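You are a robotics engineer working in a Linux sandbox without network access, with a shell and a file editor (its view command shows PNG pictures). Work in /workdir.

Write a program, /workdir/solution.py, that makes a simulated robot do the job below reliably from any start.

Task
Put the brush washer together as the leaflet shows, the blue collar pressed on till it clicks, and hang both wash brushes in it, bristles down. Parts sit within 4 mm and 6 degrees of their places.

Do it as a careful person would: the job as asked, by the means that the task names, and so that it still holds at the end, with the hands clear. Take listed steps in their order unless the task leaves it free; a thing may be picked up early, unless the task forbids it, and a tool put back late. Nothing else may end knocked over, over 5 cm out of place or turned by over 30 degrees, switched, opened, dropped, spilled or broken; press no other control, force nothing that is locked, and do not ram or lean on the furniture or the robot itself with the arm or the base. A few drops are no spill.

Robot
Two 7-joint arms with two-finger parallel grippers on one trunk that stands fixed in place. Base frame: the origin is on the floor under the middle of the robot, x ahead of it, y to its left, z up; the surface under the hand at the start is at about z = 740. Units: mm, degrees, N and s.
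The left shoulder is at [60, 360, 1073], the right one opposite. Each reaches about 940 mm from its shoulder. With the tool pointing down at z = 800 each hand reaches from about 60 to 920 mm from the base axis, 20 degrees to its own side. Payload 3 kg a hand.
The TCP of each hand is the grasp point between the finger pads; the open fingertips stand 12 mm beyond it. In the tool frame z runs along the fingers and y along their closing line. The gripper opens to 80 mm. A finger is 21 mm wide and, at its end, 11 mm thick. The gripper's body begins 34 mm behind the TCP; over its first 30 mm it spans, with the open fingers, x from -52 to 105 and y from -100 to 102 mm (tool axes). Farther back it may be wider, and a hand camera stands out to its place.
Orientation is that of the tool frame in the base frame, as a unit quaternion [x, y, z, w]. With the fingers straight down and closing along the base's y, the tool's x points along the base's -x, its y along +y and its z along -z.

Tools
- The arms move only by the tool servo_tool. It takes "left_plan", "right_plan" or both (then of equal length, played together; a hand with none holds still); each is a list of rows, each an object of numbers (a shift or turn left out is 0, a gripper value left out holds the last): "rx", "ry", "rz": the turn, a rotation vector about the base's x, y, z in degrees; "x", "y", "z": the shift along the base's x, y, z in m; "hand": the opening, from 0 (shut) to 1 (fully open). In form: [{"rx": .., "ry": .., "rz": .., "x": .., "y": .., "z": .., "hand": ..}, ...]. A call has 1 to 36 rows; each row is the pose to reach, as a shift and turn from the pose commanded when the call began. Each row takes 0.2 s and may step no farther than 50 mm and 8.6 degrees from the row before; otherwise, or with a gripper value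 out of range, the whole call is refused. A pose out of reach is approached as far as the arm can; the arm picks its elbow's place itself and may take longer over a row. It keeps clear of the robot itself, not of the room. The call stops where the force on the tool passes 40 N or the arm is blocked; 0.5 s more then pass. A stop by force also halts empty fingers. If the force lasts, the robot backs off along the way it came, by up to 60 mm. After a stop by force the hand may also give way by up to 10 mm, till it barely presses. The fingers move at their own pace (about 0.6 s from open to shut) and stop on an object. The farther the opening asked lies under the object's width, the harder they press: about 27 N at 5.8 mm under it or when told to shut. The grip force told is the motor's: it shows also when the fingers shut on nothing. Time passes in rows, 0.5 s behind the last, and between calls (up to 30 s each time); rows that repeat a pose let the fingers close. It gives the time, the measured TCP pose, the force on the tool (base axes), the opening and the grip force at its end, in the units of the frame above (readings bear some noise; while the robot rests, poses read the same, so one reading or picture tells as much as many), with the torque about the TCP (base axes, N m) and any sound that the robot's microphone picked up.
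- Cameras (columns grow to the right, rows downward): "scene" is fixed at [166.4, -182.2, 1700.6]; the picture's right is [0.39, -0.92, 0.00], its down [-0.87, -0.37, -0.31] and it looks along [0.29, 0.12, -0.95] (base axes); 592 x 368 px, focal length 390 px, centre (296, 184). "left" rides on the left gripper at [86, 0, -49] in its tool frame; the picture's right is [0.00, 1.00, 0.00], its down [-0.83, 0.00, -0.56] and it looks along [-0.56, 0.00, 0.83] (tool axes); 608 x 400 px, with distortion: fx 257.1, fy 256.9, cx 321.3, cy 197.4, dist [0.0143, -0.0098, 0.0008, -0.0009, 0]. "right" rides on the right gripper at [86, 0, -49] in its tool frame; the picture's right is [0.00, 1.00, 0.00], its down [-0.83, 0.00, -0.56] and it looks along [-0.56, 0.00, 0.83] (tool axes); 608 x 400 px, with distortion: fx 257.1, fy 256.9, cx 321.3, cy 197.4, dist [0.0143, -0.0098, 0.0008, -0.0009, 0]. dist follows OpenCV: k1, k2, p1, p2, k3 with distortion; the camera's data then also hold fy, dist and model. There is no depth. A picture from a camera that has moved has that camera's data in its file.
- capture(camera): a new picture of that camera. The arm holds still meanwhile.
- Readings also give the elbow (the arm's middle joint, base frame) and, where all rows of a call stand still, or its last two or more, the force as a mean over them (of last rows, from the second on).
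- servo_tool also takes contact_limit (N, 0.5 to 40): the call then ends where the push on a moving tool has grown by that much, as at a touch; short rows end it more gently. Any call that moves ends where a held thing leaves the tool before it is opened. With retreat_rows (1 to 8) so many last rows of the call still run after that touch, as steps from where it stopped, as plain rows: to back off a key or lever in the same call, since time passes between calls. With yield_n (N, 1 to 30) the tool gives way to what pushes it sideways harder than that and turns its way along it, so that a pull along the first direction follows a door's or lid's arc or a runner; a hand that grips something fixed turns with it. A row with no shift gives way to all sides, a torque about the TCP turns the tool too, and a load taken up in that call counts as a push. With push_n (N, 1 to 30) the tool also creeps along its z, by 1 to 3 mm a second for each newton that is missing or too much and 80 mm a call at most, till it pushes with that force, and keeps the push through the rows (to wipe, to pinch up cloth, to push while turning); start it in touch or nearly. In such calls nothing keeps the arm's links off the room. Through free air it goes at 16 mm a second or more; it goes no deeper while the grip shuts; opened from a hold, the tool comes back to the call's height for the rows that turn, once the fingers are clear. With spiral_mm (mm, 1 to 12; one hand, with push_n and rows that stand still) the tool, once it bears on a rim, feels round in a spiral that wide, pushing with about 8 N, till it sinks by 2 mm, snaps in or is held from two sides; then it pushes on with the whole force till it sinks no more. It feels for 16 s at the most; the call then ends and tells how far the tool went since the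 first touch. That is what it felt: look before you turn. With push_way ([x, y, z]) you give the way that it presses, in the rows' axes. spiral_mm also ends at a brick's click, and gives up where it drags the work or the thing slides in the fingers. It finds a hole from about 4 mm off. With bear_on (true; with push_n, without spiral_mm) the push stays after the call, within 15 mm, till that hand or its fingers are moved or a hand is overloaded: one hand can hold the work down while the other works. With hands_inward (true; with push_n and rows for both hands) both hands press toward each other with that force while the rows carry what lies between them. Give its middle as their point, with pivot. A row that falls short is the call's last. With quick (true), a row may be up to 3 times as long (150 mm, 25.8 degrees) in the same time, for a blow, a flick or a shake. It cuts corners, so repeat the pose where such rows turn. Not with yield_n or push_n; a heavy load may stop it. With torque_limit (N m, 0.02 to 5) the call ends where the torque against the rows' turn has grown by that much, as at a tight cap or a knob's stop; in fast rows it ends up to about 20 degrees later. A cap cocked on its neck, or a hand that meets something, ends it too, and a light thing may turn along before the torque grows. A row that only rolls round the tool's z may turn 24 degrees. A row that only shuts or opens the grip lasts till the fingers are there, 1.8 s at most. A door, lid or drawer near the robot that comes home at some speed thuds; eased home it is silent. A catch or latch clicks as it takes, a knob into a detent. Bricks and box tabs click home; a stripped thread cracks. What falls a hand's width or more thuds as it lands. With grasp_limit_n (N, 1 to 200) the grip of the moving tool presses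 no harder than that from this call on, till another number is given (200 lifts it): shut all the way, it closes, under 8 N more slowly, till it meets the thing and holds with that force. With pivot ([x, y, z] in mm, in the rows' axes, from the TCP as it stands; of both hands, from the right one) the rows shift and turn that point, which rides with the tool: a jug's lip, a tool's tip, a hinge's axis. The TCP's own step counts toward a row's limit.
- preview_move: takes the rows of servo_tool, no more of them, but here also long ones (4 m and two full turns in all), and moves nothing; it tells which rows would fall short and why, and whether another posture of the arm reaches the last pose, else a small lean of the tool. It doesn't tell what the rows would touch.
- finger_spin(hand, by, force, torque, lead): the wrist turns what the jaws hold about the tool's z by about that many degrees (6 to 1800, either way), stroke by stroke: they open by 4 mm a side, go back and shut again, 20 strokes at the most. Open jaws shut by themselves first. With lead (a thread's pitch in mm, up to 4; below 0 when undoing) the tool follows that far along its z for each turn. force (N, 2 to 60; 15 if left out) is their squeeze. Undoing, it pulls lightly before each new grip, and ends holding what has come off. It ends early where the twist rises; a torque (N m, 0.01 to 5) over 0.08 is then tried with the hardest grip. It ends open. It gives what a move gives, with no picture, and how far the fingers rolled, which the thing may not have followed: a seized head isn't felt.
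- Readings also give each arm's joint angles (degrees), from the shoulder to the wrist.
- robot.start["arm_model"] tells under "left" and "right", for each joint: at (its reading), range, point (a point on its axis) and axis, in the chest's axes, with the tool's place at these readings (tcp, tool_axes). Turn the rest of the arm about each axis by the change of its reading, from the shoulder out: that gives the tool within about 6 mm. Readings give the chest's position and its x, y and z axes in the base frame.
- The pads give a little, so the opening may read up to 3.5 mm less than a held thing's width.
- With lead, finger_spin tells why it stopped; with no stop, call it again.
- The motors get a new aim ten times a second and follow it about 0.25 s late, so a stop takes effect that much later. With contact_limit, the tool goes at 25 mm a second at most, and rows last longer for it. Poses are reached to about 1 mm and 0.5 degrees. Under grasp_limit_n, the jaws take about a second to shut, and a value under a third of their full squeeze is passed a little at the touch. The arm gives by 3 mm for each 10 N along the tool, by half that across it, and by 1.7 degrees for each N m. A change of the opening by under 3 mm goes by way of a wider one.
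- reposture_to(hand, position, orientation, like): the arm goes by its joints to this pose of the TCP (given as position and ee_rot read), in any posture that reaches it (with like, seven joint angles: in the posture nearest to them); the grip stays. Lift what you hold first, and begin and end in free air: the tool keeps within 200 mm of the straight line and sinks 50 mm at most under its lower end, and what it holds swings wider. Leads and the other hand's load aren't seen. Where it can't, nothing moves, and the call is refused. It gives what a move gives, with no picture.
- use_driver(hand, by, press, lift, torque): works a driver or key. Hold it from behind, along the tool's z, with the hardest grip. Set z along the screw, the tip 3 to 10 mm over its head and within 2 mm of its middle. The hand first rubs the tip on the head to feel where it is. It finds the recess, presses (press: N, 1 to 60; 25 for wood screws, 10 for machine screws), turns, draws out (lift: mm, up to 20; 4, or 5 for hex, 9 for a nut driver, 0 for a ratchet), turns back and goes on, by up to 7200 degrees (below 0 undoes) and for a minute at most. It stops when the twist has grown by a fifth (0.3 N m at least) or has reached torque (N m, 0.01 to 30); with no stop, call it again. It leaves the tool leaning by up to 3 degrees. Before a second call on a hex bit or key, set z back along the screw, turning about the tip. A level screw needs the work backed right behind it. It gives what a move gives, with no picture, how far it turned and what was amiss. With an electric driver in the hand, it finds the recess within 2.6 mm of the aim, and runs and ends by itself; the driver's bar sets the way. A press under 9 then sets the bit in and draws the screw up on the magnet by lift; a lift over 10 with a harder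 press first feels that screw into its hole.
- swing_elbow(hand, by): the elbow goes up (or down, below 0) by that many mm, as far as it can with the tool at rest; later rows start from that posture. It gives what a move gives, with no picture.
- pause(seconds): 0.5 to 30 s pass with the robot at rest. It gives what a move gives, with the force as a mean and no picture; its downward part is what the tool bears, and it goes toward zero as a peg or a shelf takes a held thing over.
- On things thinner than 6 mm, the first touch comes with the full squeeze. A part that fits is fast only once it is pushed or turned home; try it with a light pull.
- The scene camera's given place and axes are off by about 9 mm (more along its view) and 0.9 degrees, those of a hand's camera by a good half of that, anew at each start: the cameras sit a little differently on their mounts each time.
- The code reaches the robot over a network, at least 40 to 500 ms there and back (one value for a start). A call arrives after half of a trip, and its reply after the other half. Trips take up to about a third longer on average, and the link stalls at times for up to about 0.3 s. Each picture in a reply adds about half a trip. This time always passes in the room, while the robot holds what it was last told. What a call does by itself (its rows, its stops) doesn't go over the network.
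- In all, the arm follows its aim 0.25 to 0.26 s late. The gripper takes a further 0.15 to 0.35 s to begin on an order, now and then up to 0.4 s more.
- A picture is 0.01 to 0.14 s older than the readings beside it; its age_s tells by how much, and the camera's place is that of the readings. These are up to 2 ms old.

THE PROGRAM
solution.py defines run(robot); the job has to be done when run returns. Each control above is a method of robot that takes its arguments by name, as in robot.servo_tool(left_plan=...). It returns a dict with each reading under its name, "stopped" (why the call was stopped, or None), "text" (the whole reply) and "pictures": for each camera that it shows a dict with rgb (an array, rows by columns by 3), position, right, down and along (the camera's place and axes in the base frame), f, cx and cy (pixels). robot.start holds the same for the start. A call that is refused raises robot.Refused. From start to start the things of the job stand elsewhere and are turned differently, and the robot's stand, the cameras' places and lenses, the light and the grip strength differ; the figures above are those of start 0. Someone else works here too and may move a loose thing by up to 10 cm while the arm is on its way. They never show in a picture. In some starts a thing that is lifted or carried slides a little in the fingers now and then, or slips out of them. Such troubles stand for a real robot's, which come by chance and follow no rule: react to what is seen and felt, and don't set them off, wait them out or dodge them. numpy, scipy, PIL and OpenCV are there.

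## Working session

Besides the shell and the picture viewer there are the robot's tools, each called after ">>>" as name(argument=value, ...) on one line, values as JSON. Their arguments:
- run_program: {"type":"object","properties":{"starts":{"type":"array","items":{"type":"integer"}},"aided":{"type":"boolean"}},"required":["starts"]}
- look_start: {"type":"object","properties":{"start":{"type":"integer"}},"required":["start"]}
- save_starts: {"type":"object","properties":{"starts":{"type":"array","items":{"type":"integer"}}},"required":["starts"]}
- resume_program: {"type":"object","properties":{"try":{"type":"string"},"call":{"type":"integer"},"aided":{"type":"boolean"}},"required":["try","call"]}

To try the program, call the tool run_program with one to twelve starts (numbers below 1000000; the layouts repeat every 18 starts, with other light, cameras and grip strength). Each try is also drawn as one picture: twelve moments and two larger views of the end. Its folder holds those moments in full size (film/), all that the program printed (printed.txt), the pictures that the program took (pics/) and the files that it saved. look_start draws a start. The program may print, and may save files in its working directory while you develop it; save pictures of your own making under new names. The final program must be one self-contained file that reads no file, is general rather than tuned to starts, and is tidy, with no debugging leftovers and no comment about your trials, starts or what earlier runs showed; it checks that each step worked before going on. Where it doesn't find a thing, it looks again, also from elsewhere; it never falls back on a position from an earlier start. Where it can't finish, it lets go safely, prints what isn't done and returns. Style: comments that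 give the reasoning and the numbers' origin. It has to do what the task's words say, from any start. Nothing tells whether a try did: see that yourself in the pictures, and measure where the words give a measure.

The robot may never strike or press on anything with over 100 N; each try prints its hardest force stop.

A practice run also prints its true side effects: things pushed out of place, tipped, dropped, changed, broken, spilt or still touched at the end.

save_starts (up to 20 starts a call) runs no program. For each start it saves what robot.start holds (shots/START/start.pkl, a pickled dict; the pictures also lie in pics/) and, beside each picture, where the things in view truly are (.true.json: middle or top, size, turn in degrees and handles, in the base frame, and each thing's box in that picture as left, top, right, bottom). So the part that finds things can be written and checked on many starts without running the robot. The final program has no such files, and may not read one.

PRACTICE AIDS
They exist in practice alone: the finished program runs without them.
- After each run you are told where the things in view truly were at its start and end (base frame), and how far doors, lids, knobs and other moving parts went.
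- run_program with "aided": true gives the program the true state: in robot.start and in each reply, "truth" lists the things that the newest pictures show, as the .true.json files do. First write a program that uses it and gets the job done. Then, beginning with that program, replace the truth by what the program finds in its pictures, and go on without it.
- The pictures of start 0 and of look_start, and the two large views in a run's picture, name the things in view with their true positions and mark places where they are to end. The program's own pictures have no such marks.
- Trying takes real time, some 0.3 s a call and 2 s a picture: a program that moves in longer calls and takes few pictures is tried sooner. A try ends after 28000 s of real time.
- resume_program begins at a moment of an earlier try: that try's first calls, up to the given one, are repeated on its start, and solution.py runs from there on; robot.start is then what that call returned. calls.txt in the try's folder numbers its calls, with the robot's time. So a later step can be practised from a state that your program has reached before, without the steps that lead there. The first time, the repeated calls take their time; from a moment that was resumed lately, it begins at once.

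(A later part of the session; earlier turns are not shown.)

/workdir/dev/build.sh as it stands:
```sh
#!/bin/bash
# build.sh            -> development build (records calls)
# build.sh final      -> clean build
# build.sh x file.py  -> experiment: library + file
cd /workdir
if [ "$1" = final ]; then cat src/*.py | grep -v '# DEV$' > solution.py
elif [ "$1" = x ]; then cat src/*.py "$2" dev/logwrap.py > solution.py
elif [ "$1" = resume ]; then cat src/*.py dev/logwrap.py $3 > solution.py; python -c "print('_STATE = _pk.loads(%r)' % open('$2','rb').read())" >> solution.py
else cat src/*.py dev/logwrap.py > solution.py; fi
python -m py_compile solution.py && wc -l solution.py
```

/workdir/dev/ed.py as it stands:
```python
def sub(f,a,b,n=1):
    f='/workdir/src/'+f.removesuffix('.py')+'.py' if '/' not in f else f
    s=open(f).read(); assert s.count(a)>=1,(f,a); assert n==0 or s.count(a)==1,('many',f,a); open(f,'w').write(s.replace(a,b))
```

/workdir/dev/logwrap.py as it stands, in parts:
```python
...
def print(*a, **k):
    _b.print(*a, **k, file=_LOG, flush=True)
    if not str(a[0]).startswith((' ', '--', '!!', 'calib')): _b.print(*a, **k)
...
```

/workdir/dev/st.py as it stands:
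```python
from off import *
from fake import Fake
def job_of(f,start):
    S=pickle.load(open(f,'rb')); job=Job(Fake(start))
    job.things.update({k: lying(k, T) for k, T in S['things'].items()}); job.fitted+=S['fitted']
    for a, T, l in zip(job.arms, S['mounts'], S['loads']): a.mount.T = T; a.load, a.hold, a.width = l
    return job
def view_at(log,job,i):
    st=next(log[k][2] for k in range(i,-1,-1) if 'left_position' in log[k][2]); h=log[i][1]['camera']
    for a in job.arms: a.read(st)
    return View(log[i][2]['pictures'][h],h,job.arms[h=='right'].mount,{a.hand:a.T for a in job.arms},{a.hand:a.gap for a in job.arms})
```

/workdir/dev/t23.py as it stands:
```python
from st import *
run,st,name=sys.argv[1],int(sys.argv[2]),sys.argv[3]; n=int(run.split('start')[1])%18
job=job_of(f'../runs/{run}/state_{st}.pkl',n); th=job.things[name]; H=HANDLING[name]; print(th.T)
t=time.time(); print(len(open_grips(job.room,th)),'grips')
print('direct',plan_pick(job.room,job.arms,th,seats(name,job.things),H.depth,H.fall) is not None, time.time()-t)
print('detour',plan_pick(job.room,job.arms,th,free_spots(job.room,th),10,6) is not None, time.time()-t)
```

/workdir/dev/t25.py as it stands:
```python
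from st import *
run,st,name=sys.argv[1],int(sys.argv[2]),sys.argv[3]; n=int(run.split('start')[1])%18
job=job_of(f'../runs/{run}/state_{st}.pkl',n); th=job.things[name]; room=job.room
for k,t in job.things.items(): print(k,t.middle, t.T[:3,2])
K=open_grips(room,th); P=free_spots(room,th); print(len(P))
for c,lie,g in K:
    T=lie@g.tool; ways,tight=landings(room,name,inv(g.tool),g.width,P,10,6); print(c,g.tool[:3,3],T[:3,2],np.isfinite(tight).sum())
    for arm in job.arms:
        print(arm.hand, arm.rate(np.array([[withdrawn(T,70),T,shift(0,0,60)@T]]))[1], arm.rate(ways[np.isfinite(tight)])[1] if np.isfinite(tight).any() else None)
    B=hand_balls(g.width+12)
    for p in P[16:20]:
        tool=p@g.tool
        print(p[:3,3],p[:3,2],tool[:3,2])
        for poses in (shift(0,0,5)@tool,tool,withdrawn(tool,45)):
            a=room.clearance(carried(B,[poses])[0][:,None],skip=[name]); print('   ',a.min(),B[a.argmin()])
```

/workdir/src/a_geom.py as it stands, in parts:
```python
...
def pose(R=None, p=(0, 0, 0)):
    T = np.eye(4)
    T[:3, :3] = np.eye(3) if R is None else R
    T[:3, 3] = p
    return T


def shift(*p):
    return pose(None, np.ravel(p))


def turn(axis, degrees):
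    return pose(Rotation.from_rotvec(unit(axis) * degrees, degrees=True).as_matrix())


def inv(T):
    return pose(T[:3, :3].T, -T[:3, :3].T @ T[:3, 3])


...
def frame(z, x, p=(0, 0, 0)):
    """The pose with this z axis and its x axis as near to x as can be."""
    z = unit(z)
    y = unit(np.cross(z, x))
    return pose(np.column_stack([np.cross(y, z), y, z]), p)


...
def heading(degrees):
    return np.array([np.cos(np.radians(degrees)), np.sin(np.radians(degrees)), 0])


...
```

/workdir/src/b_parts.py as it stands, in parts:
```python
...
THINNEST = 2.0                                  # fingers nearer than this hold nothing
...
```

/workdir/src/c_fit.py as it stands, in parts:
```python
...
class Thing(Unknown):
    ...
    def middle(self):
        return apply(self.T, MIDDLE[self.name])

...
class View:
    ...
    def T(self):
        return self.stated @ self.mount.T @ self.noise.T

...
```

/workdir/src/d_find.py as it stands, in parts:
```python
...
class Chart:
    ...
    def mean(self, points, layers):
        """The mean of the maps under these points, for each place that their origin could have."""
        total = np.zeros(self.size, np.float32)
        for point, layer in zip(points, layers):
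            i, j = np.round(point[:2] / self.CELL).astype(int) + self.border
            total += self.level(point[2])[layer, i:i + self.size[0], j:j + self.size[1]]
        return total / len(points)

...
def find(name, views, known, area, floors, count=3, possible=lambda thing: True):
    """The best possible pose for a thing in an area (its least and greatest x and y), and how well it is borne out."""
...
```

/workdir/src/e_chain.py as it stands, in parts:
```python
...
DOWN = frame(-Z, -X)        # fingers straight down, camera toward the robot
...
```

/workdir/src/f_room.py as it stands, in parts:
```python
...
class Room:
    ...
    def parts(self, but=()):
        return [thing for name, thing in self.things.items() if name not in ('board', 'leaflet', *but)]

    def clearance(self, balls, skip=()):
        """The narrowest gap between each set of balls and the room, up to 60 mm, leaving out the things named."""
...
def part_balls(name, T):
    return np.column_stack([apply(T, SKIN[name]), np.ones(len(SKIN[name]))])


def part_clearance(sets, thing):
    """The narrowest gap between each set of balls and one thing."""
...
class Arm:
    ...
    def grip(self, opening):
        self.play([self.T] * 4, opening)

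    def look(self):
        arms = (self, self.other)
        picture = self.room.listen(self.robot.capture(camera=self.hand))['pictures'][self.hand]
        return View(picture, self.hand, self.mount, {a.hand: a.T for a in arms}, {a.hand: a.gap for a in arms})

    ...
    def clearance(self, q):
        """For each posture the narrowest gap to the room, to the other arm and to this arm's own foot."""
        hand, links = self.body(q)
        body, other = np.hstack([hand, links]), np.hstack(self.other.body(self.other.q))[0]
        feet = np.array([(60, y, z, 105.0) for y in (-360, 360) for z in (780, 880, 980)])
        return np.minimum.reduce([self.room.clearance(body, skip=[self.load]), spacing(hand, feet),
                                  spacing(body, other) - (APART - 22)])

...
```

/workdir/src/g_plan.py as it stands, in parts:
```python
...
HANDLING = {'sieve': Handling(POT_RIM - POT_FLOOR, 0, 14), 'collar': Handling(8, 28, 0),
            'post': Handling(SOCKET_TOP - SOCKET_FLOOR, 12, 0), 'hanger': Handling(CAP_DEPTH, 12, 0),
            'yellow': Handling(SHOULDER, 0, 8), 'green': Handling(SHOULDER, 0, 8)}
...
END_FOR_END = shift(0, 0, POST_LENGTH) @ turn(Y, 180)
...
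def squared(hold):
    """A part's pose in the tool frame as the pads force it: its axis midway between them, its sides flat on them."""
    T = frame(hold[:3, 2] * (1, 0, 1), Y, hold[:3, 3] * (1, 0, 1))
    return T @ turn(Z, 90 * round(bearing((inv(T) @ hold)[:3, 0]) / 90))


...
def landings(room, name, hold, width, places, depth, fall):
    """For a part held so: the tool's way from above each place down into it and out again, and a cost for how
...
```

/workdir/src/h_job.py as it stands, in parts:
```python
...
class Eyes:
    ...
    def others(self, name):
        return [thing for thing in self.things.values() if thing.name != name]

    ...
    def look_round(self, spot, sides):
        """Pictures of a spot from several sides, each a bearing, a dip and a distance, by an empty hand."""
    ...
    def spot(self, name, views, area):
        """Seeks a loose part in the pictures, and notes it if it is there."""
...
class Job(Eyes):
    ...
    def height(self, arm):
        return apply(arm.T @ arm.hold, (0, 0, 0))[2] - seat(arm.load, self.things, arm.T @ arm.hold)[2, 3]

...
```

View /workdir/dev/v.png

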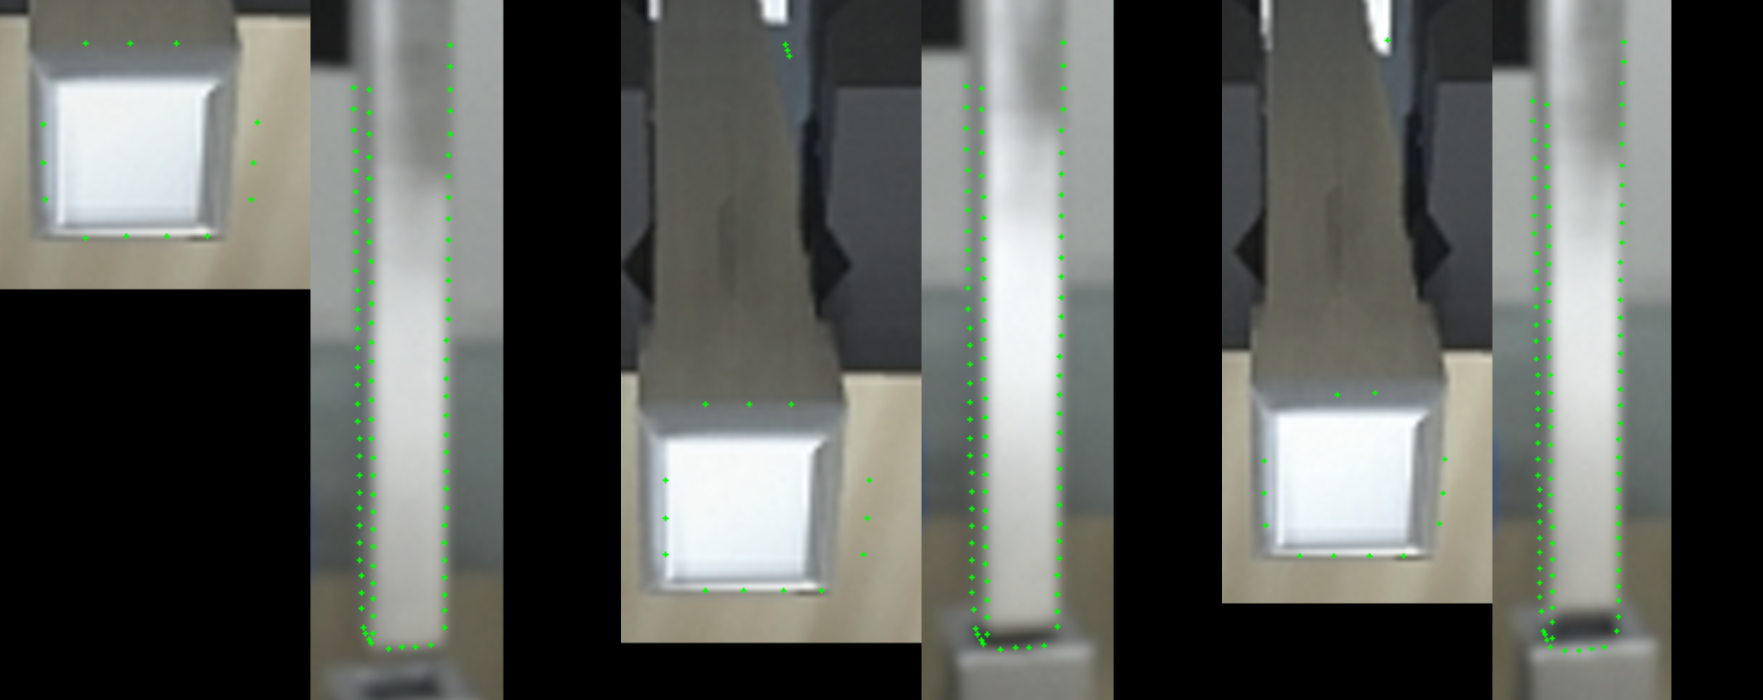

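```bash
cd /workdir/dev; export OMP_NUM_THREADS=1; cp -r ../src src_bak5; python - <<'E'
from ed import sub
# watcher cost and rim test
sub('g_plan',"""                cost = (8 * (off.min(0) < 1).mean() + 3 * (heading(toward) @ across) ** 2
""","""                cost = (8 * (off.min(0) < 1).mean() + 1 / (1.15 - (heading(toward) @ across) ** 2)
""")
sub('h_job',"""        name, (depth, press, _) = arm.load, HANDLING[arm.load]
        for attempt""","""        name, (depth, press, _) = arm.load, HANDLING[arm.load]
        on_rim = max(depth * 5 / 8, depth - 12)     # a part that stops higher than this has missed its hole
        for attempt""")
sub('h_job',"if self.height(arm) > depth - 3:        # it stands on the rim of its hole","if self.height(arm) > on_rim:")
sub('h_job',"if press and self.height(arm) < depth - 3 and","if press and self.height(arm) < on_rim and")
# bears
sub('f_room',"""        return abs(self.clearance(part_balls(thing.name, thing.T)[None], skip=[thing.name])[0] + 1) < 3.5
""","""        gaps = [part_clearance(part_balls(other.name, other.T), thing) for other in self.parts([thing.name])]
        return abs(min(self.clearance(part_balls(thing.name, thing.T), skip=[thing.name]), *gaps) + 1) < 3.5
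""")
# closer look
sub('h_job',"""    def spot(self, name, views, area):
        \"\"\"Seeks a loose part in the pictures, and notes it if it is there.\"\"\"
""","""    def spot(self, name, views, area, closer=True):
        \"\"\"Seeks a loose part in the pictures, and notes it if it is there. A doubtful find gets a closer look.\"\"\"
""")
sub('h_job',"""        closer = {'count': 8, 'possible': self.room.bears} if name == 'post' else {}
        thing, score = find(name, views, self.others(name), area, floors, **closer)
        print('   spot', name, '%.2f' % score, thing and (thing.middle, thing.T[:3, 2])) # DEV
""","""        strict = {'count': 8, 'possible': self.room.bears} if name == 'post' else {}
        thing, score = find(name, views, self.others(name), area, floors, **strict)
        print('   spot', name, '%.2f' % score, thing and (thing.middle, thing.T[:3, 2])) # DEV
        if closer and 0.3 < score < 0.6:
            views = self.look_round(thing.middle, ((-75, 50, 230), (75, 50, 230), (0, 85, 230))) or views
            return self.spot(name, views, (thing.middle[:2] - 60, thing.middle[:2] + 60), closer=False)
""")
# pinches
sub('b_parts',"THINNEST = 2.0                                  # fingers nearer than this hold nothing","THINNEST = 0.6                                  # fingers shut on nothing read up to 0.3")
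sub('g_plan',"""# tool: the tool's pose in the part's frame; width: the part's thickness there; flaw: how far it is from the ideal.
Grip = namedtuple('Grip', 'tool width flaw')
""","""# tool: the tool's pose in the part's frame; width: the part's thickness there; flaw: how far it is from the ideal;
# hold: the part's pose in the tool frame once the fingers are shut.
Grip = namedtuple('Grip', 'tool width flaw hold')
PINCH = 4.0         # a grip on anything thinner is a mere pinch, good only for turning a part back
""")
sub('g_plan',"""    if name == 'sieve':     # by the knob, or by the stem if it has toppled and the knob lies on the bench
        holds = [(lean, 77, 12.6) for lean in (0, 20, 45, 60)] + [(lean, z, 5) for lean in (66, 75, 83) for z in (45, 53)]
        rows = [(spin, side * lean, z, 0, width, lean / 20)
                for spin in range(0, 360, 30) for side in (1, -1) for lean, z, width in holds]
    elif name == 'collar':  # by the neck, the tips just over the flange
        rows = [(spin, lean, 25 + abs(lean) / 6, 0, 59, abs(lean) / 4) for spin in range(0, 360, 20) for lean in (0, 12, -12)]
""","""    if name == 'sieve':     # by the knob, or by the stem if it has toppled and the knob lies on the bench
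        holds = [(lean, 77, 12.6) for lean in (0, 20, 45, 60)] + [(lean, z, 5) for lean in (66, 75, 83) for z in (45, 53)]
        rows = [(spin, side * lean, z, 0, width, lean / 20) for spin, side in ((0, 1), (180, -1)) for lean, z, width in holds]
    elif name == 'collar':  # by the neck, the tips just over the flange
        rows = [(0, lean, 25 + abs(lean) / 6, 0, 59, abs(lean) / 4) for lean in (0, 12, -12)]
""")
sub('g_plan',"""    return [Grip(turn(Z, spin) @ shift(np.sign(lean) * back, 0, z) @ turn(Y, lean) @ DOWN, width, flaw)
            for spin, lean, z, back, width, flaw in rows]
""","""    tools = [turn(Z, spin) @ shift(np.sign(lean) * back, 0, z) @ turn(Y, lean) @ DOWN for spin, lean, z, back, *_ in rows]
    return [Grip(tool, width, flaw, inv(tool)) for tool, (*_, width, flaw) in zip(tools, rows)] + pinches(name)


def pinches(name):
    \"\"\"The ways to take an overturned part by an edge, with the last 6 mm of the pads.\"\"\"
    if name == 'sieve':     # by its disc, outside the feet; pads that meet it askew turn it straight
        def tool(side, skew):
            return shift(35.5, 0, 11.4) @ turn(Y, skew) @ frame(-X, side * Y) @ shift(0, 0, -9)
        return [Grip(tool(side, skew), 2.2, 5 + skew / 6, inv(tool(side, 0))) for side in (1, -1) for skew in (0, 12, 24)]
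    if name == 'collar':    # by its skirt, leaning as far as the camera on the low side allows
        tools = [shift(0, side * 46.15, -9.6) @ turn(Y, -37) for side in (1, -1)]
        return [Grip(tool, 3.3, 5, inv(tool)) for tool in tools]
    return []


def likenesses(thing):
    \"\"\"The poses that describe a part as well as its own: a round one spun about its axis, the post end for end.\"\"\"
    if thing.name in ('sieve', 'collar'):
        return [thing.T @ turn(Z, spin) for spin in range(0, 360, 20)]
    return [thing.T] + [thing.T @ END_FOR_END] * (thing.name == 'post')
""")
sub('g_plan',"""    \"\"\"The grips that the hand has room for on a part as it lies, best first: (cost, the part's pose, grip).
    The post may be taken by either end, hence its pose.\"\"\"
    name, options = thing.name, []
    for lie in [thing.T] + [thing.T @ END_FOR_END] * (name == 'post'):
""","""    \"\"\"The grips that the hand has room for on a part as it lies, best first: (cost, the part's pose, grip).\"\"\"
    name, options = thing.name, []
    for lie in likenesses(thing):
""")
sub('g_plan',"landed[i] = landings(room, thing.name, inv(grip.tool), grip.width, places, depth, fall)","landed[i] = landings(room, thing.name, grip.hold, grip.width, places, depth, fall)")
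sub('g_plan',"""    if name in ('sieve', 'collar', 'hanger'):       # a sieve set down on its rim rights itself
        attitudes = [np.eye(4)] + {'sieve': [turn(Y, -25)], 'collar': [], 'hanger': [turn(X, 90), turn(X, -90)]}[name]
""","""    if name in ('sieve', 'collar'):     # set down on the rim they right themselves, from up to about 70 and 77 degrees
        attitudes = [turn(Y, -tip) for tip in ((0, 25, 48) if name == 'sieve' else (0, 62, 68))]
    elif name == 'hanger':
        attitudes = [turn(X, roll) for roll in (0, 90, -90)]
""")
sub('h_job',"        if not -4.5 < arm.gap - grip.width < 3:     # the pads give by up to 3.5 mm","        if not max(THINNEST, grip.width - 4.5) < arm.gap < grip.width + 3:      # the pads give by up to 3.5 mm")
sub('h_job',"""        arm.load, arm.hold, arm.width = name, squared(inv(arm.T) @ thing.T), grip.width
""","""        arm.load, arm.width = name, grip.width
        arm.hold = grip.hold if grip.width < PINCH else squared(inv(arm.T) @ thing.T)
""")
E
./build.sh; for a in "023_start65 42 sieve" "023_start63 61 sieve" "023_start61 228 sieve" "020_start43 48 sieve"; do python t23.py $a | tail -n +3; done; ls ../runs/023_start62/state*
```

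```text
1947 solution.py
 [  0.91   0.    -0.42 791.21]
 [  0.     0.     0.     1.  ]]
26 grips
direct False 5.642182350158691
   plan sieve left cost 8.5 grip at [44.5  0.  11.4] along [-1.  0.  0.] x [0. 1. 0.]
detour True 13.11587405204773
 [  0.84  -0.    -0.55 789.59]
 [  0.     0.     0.     1.  ]]
37 grips
direct False 5.278364896774292
   plan sieve left cost 8.4 grip at [44.5  0.  11.4] along [-1.  0.  0.] x [ 0. -1.  0.]
detour True 10.23529839515686
 [  0.95   0.    -0.33 790.78]
 [  0.     0.     0.     1.  ]]
24 grips
direct False 4.595103025436401
   plan sieve left cost 10.1 grip at [44.3   0.    9.53] along [-0.98  0.    0.21] x [0. 1. 0.]
detour True 10.502833843231201
 [  0.91   0.    -0.42 791.64]
 [  0.     0.     0.     1.  ]]
37 grips
direct False 5.239638566970825
   plan sieve left cost 6.7 grip at [ 0.  0. 45.] along [-0.99  0.   -0.12] x [-0.12  0.    0.99]
detour True 10.280586004257202
../runs/023_start62/state_0.pkl
../runs/023_start62/state_101.pkl
../runs/023_start62/state_108.pkl
../runs/023_start62/state_114.pkl
../runs/023_start62/state_121.pkl
../runs/023_start62/state_23.pkl
../runs/023_start62/state_34.pkl
../runs/023_start62/state_52.pkl
../runs/023_start62/state_64.pkl
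../runs/023_start62/state_76.pkl
../runs/023_start62/state_88.pkl
../runs/023_start62/state_95.pkl
```

```bash
cd /workdir/dev; export OMP_NUM_THREADS=1; python t23.py 023_start62 95 collar; python t25.py 023_start62 95 collar | sed -n '10,22p' | cut -c1-200;  ./build.sh resume runs/023_start65/state_35.pkl
```

```text
[[  1.    -0.     0.01 481.93]
 [ -0.    -1.     0.01 199.81]
 [  0.01  -0.01  -1.   775.7 ]
 [  0.     0.     0.     1.  ]]
24 grips
direct False 2.1196060180664062
   plan collar left cost 10.6 grip at [  0.   -46.15  -9.6 ] along [-0.6  0.   0.8] x [0.8 0.  0.6]
detour True 6.859333038330078
48
5.164691934856649 [ 0.   46.15 -9.6 ] [-0.1  -0.59 -0.8 ] 12
left [0.87] [1.29 1.06 1.02 0.62 1.42  inf 3.24 1.27 0.68 1.12  inf 2.89]
right [inf] [ inf  inf  inf  inf  inf 3.11 2.05  inf  inf  inf 3.18 2.04]
[421.31 199.48 792.22] [-0.88  0.    0.47] [-0.99  0.   -0.16]
    -3.928551344418679 [-47.  11. -41.   5.]
    -8.92855068233871 [-47.  11. -41.   5.]
    -1.867183632380943 [-47.  11. -41.   5.]
[418.2  206.98 792.22] [-0.62 -0.62  0.47] [-0.7  -0.7  -0.16]
    0.3634591234193749 [-37.2 -34.  -45.   11. ]
    -4.636540214500542 [-37.2 -34.  -45.   11. ]
    9.742494207867935 [-47. -11. -41.   5.]
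[410.71 210.08 792.22] [-0.   -0.88  0.47] [-0.   -0.99 -0.16]
1948 solution.py
```

>>> resume_program(try="023_start65", call=35)

```text
start 65: the program ran to its end; ended at 548 s after 193 calls; force stops 0; side effects: none; picture: runs/024_start65/film.png
truly, at the start (base frame, mm): washer pot middle [569.0, -43.0, 789.0], turned 85.0 degrees; scrub sieve middle [400.0, 134.0, 789.0], turned -42.0 degrees; square post middle [663.0, -6.0, 764.0], turned 120.0 degrees; brush hanger middle [661.0, -262.0, 762.0], turned -36.0 degrees; green wash brush middle [497.0, -201.0, 765.0], turned -92.0 degrees; yellow wash brush middle [499.0, -136.0, 765.0], turned -92.0 degrees; splash collar middle [677.0, 240.0, 761.0], turned -25.0 degrees; brush washer board middle [553.0, -8.0, 753.0], turned -92.0 degrees
truly, at the end (base frame, mm): washer pot middle [569.0, -43.0, 789.0], turned 85.0 degrees; scrub sieve middle [568.0, -52.0, 805.0], turned 84.0 degrees; square post middle [574.0, 6.0, 831.0], turned -95.0 degrees; brush hanger middle [570.0, -35.0, 886.0], turned 85.0 degrees; green wash brush middle [566.0, -72.0, 878.0], turned 175.0 degrees; yellow wash brush middle [570.0, -38.0, 879.0], turned 158.0 degrees; splash collar middle [568.0, -54.0, 832.0], turned -62.0 degrees
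The brush washer is put together, with both brushes in it.
calls 194 pictures 79 real 737 cpu 121
```

```bash
cd /workdir/dev; sed 's/array//g' ../runs/024_start65/log.txt | head -14 | cut -c1-150; grep watcher ../runs/024_start65/log.txt | cut -c1-80; ./build.sh resume runs/023_start62/state_88.pkl; grep -E "^-- call|lost|spot collar" ../runs/023_start62/log.txt | sed -n '6,16p' | cut -c1-100
```

```text
-- call 35 clock 104.9 cpu 1 []
   spot sieve 0.65 (([578.74, 101.81, 785.34]), ([ 0.56, -0.72, -0.42]))
   seated sieve [155.92   4.68  10.98] tilt 114.6
   plan sieve left cost 8.6 grip at [44.5  0.  11.4] along [-1.  0.  0.] x [0. 1. 0.]
   there sieve 0.73 moved 0.6 [-0.24 -0.17 -0.43 -0.05  0.09  0.01]
   there sieve 0.65 moved 0.5 [-0.03 -0.39 -0.09 -0.19  0.33  0.03]
   gap 2.4 miss [-1.05  0.18 -0.78 -0.37  0.48 -0.32] [-0.01  0.07 -0.2 ]
      follow left [-24.  23.  34. 128.  24.  61. -52.] [  7.  19.   2. 127.  36.  66. -60.] (1.1817208293667805, 0.2678467368158593) False
      follow left [  0. -15.  38. 146.  12.  46.  79.] [ 28. -12.  10. 147.   2.  46.  86.] (2.8599468972399174, 0.29881466576502025) False
   spot sieve 0.79 (([475.86, 202.8 , 763.35]), ([0., 0., 1.]))
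   plan sieve left cost 1.6 grip at [ 0.  0. 77.] along [ 0.  0. -1.] x [ 1. -0.  0.]
   there sieve 0.81 moved 0.4 [ 0.27 -0.1   0.11  0.04  0.06  0.  ]
   there sieve 0.79 moved 0.3 [-0.14 -0.21  0.19 -0.06 -0.06 -0.  ]
   gap 11.9 miss [-0.03  0.82  0.24 -0.05 -0.3   0.03] [-0.21 -0.09  0.13]
   watcher cost 2.6 [ 196.69 -196.69  112.38] jaw [ 1.   -0.09 -0.  ] [   7.7   
   watcher cost 2.6 [ 196.69 -196.69  112.38] jaw [ 1.   -0.09  0.01] [   6.9   
   watcher cost 2.4 [ 163.9  -163.9    93.65] jaw [ 0.99 -0.1  -0.01] [  18.3   
   watcher cost 3.8 [240.89 139.08 112.38] jaw [-0.1 -1.   0. ] [  -1.7   42.   
   watcher cost 2.1 [115.9  200.74  93.65] jaw [-0.97 -0.24 -0.  ] [   9.5   26.
   watcher cost 2.1 [115.9  200.74  93.65] jaw [-0.97 -0.25 -0.  ] [  14.1   27.
1948 solution.py
-- call 52 clock 142.2 cpu 53 []
-- call 64 clock 163.9 cpu 54 ['sieve']
      lost: None 0.0 [498.   71.9 932. ] {}
-- call 76 clock 198.0 cpu 62 ['sieve']
   spot collar 0.76 (array([482.34, 199.95, 764.43]), array([ 0.02, -0.  , -1.  ]))
-- call 88 clock 228.8 cpu 91 ['sieve']
   spot collar 0.80 (array([481.99, 199.92, 763.7 ]), array([ 0.01,  0.01, -1.  ]))
-- call 95 clock 259.3 cpu 107 ['sieve']
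   spot collar 0.77 (array([482.09, 199.99, 763.48]), array([ 0.01,  0.01, -1.  ]))
-- call 101 clock 285.3 cpu 123 ['sieve']
   spot collar 0.79 (array([482.1 , 200.14, 763.57]), array([ 0.01,  0.01, -1.  ]))
```

>>> resume_program(try="023_start62", call=88)

```text
start 62: the program ran to its end; ended at 1537 s after 302 calls; force stops 0; side effects: none; picture: runs/025_start62/film.png
truly, at the start (base frame, mm): washer pot middle [501.0, 44.0, 789.0], turned -75.0 degrees; scrub sieve middle [326.0, -33.0, 785.0], turned -16.0 degrees; square post middle [615.0, 30.0, 764.0], turned -65.0 degrees; brush hanger middle [678.0, 89.0, 762.0], turned 127.0 degrees; green wash brush middle [460.0, -175.0, 765.0], turned -89.0 degrees; yellow wash brush middle [459.0, -110.0, 765.0], turned -89.0 degrees; splash collar middle [425.0, 246.0, 763.0], turned -127.0 degrees; brush washer board middle [505.0, 22.0, 753.0], turned -89.0 degrees; brush washer leaflet middle [851.0, 80.0, 873.0], turned -91.0 degrees
truly, at the end (base frame, mm): washer pot middle [501.0, 44.0, 789.0], turned -75.0 degrees; scrub sieve middle [326.0, -46.0, 785.0], turned -8.0 degrees; square post middle [615.0, 30.0, 764.0], turned -77.0 degrees; brush hanger middle [678.0, 89.0, 762.0], turned 127.0 degrees; green wash brush middle [460.0, -175.0, 765.0], turned -89.0 degrees; yellow wash brush middle [459.0, -110.0, 765.0], turned -89.0 degrees; splash collar middle [31.0, 196.0, 58.0], turned -118.0 degrees
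collar: the collar is not to be found
collar: the collar is not to be found
collar: the collar is not to be found
collar: the collar is not to be found
collar: the collar is not to be found
collar: the collar is not to be found
collar: the collar is not to be found
collar: the collar is not to be found
Not done: collar, post, hanger, yellow, green, last look.
calls 303 pictures 128 real 2644 cpu 754
```

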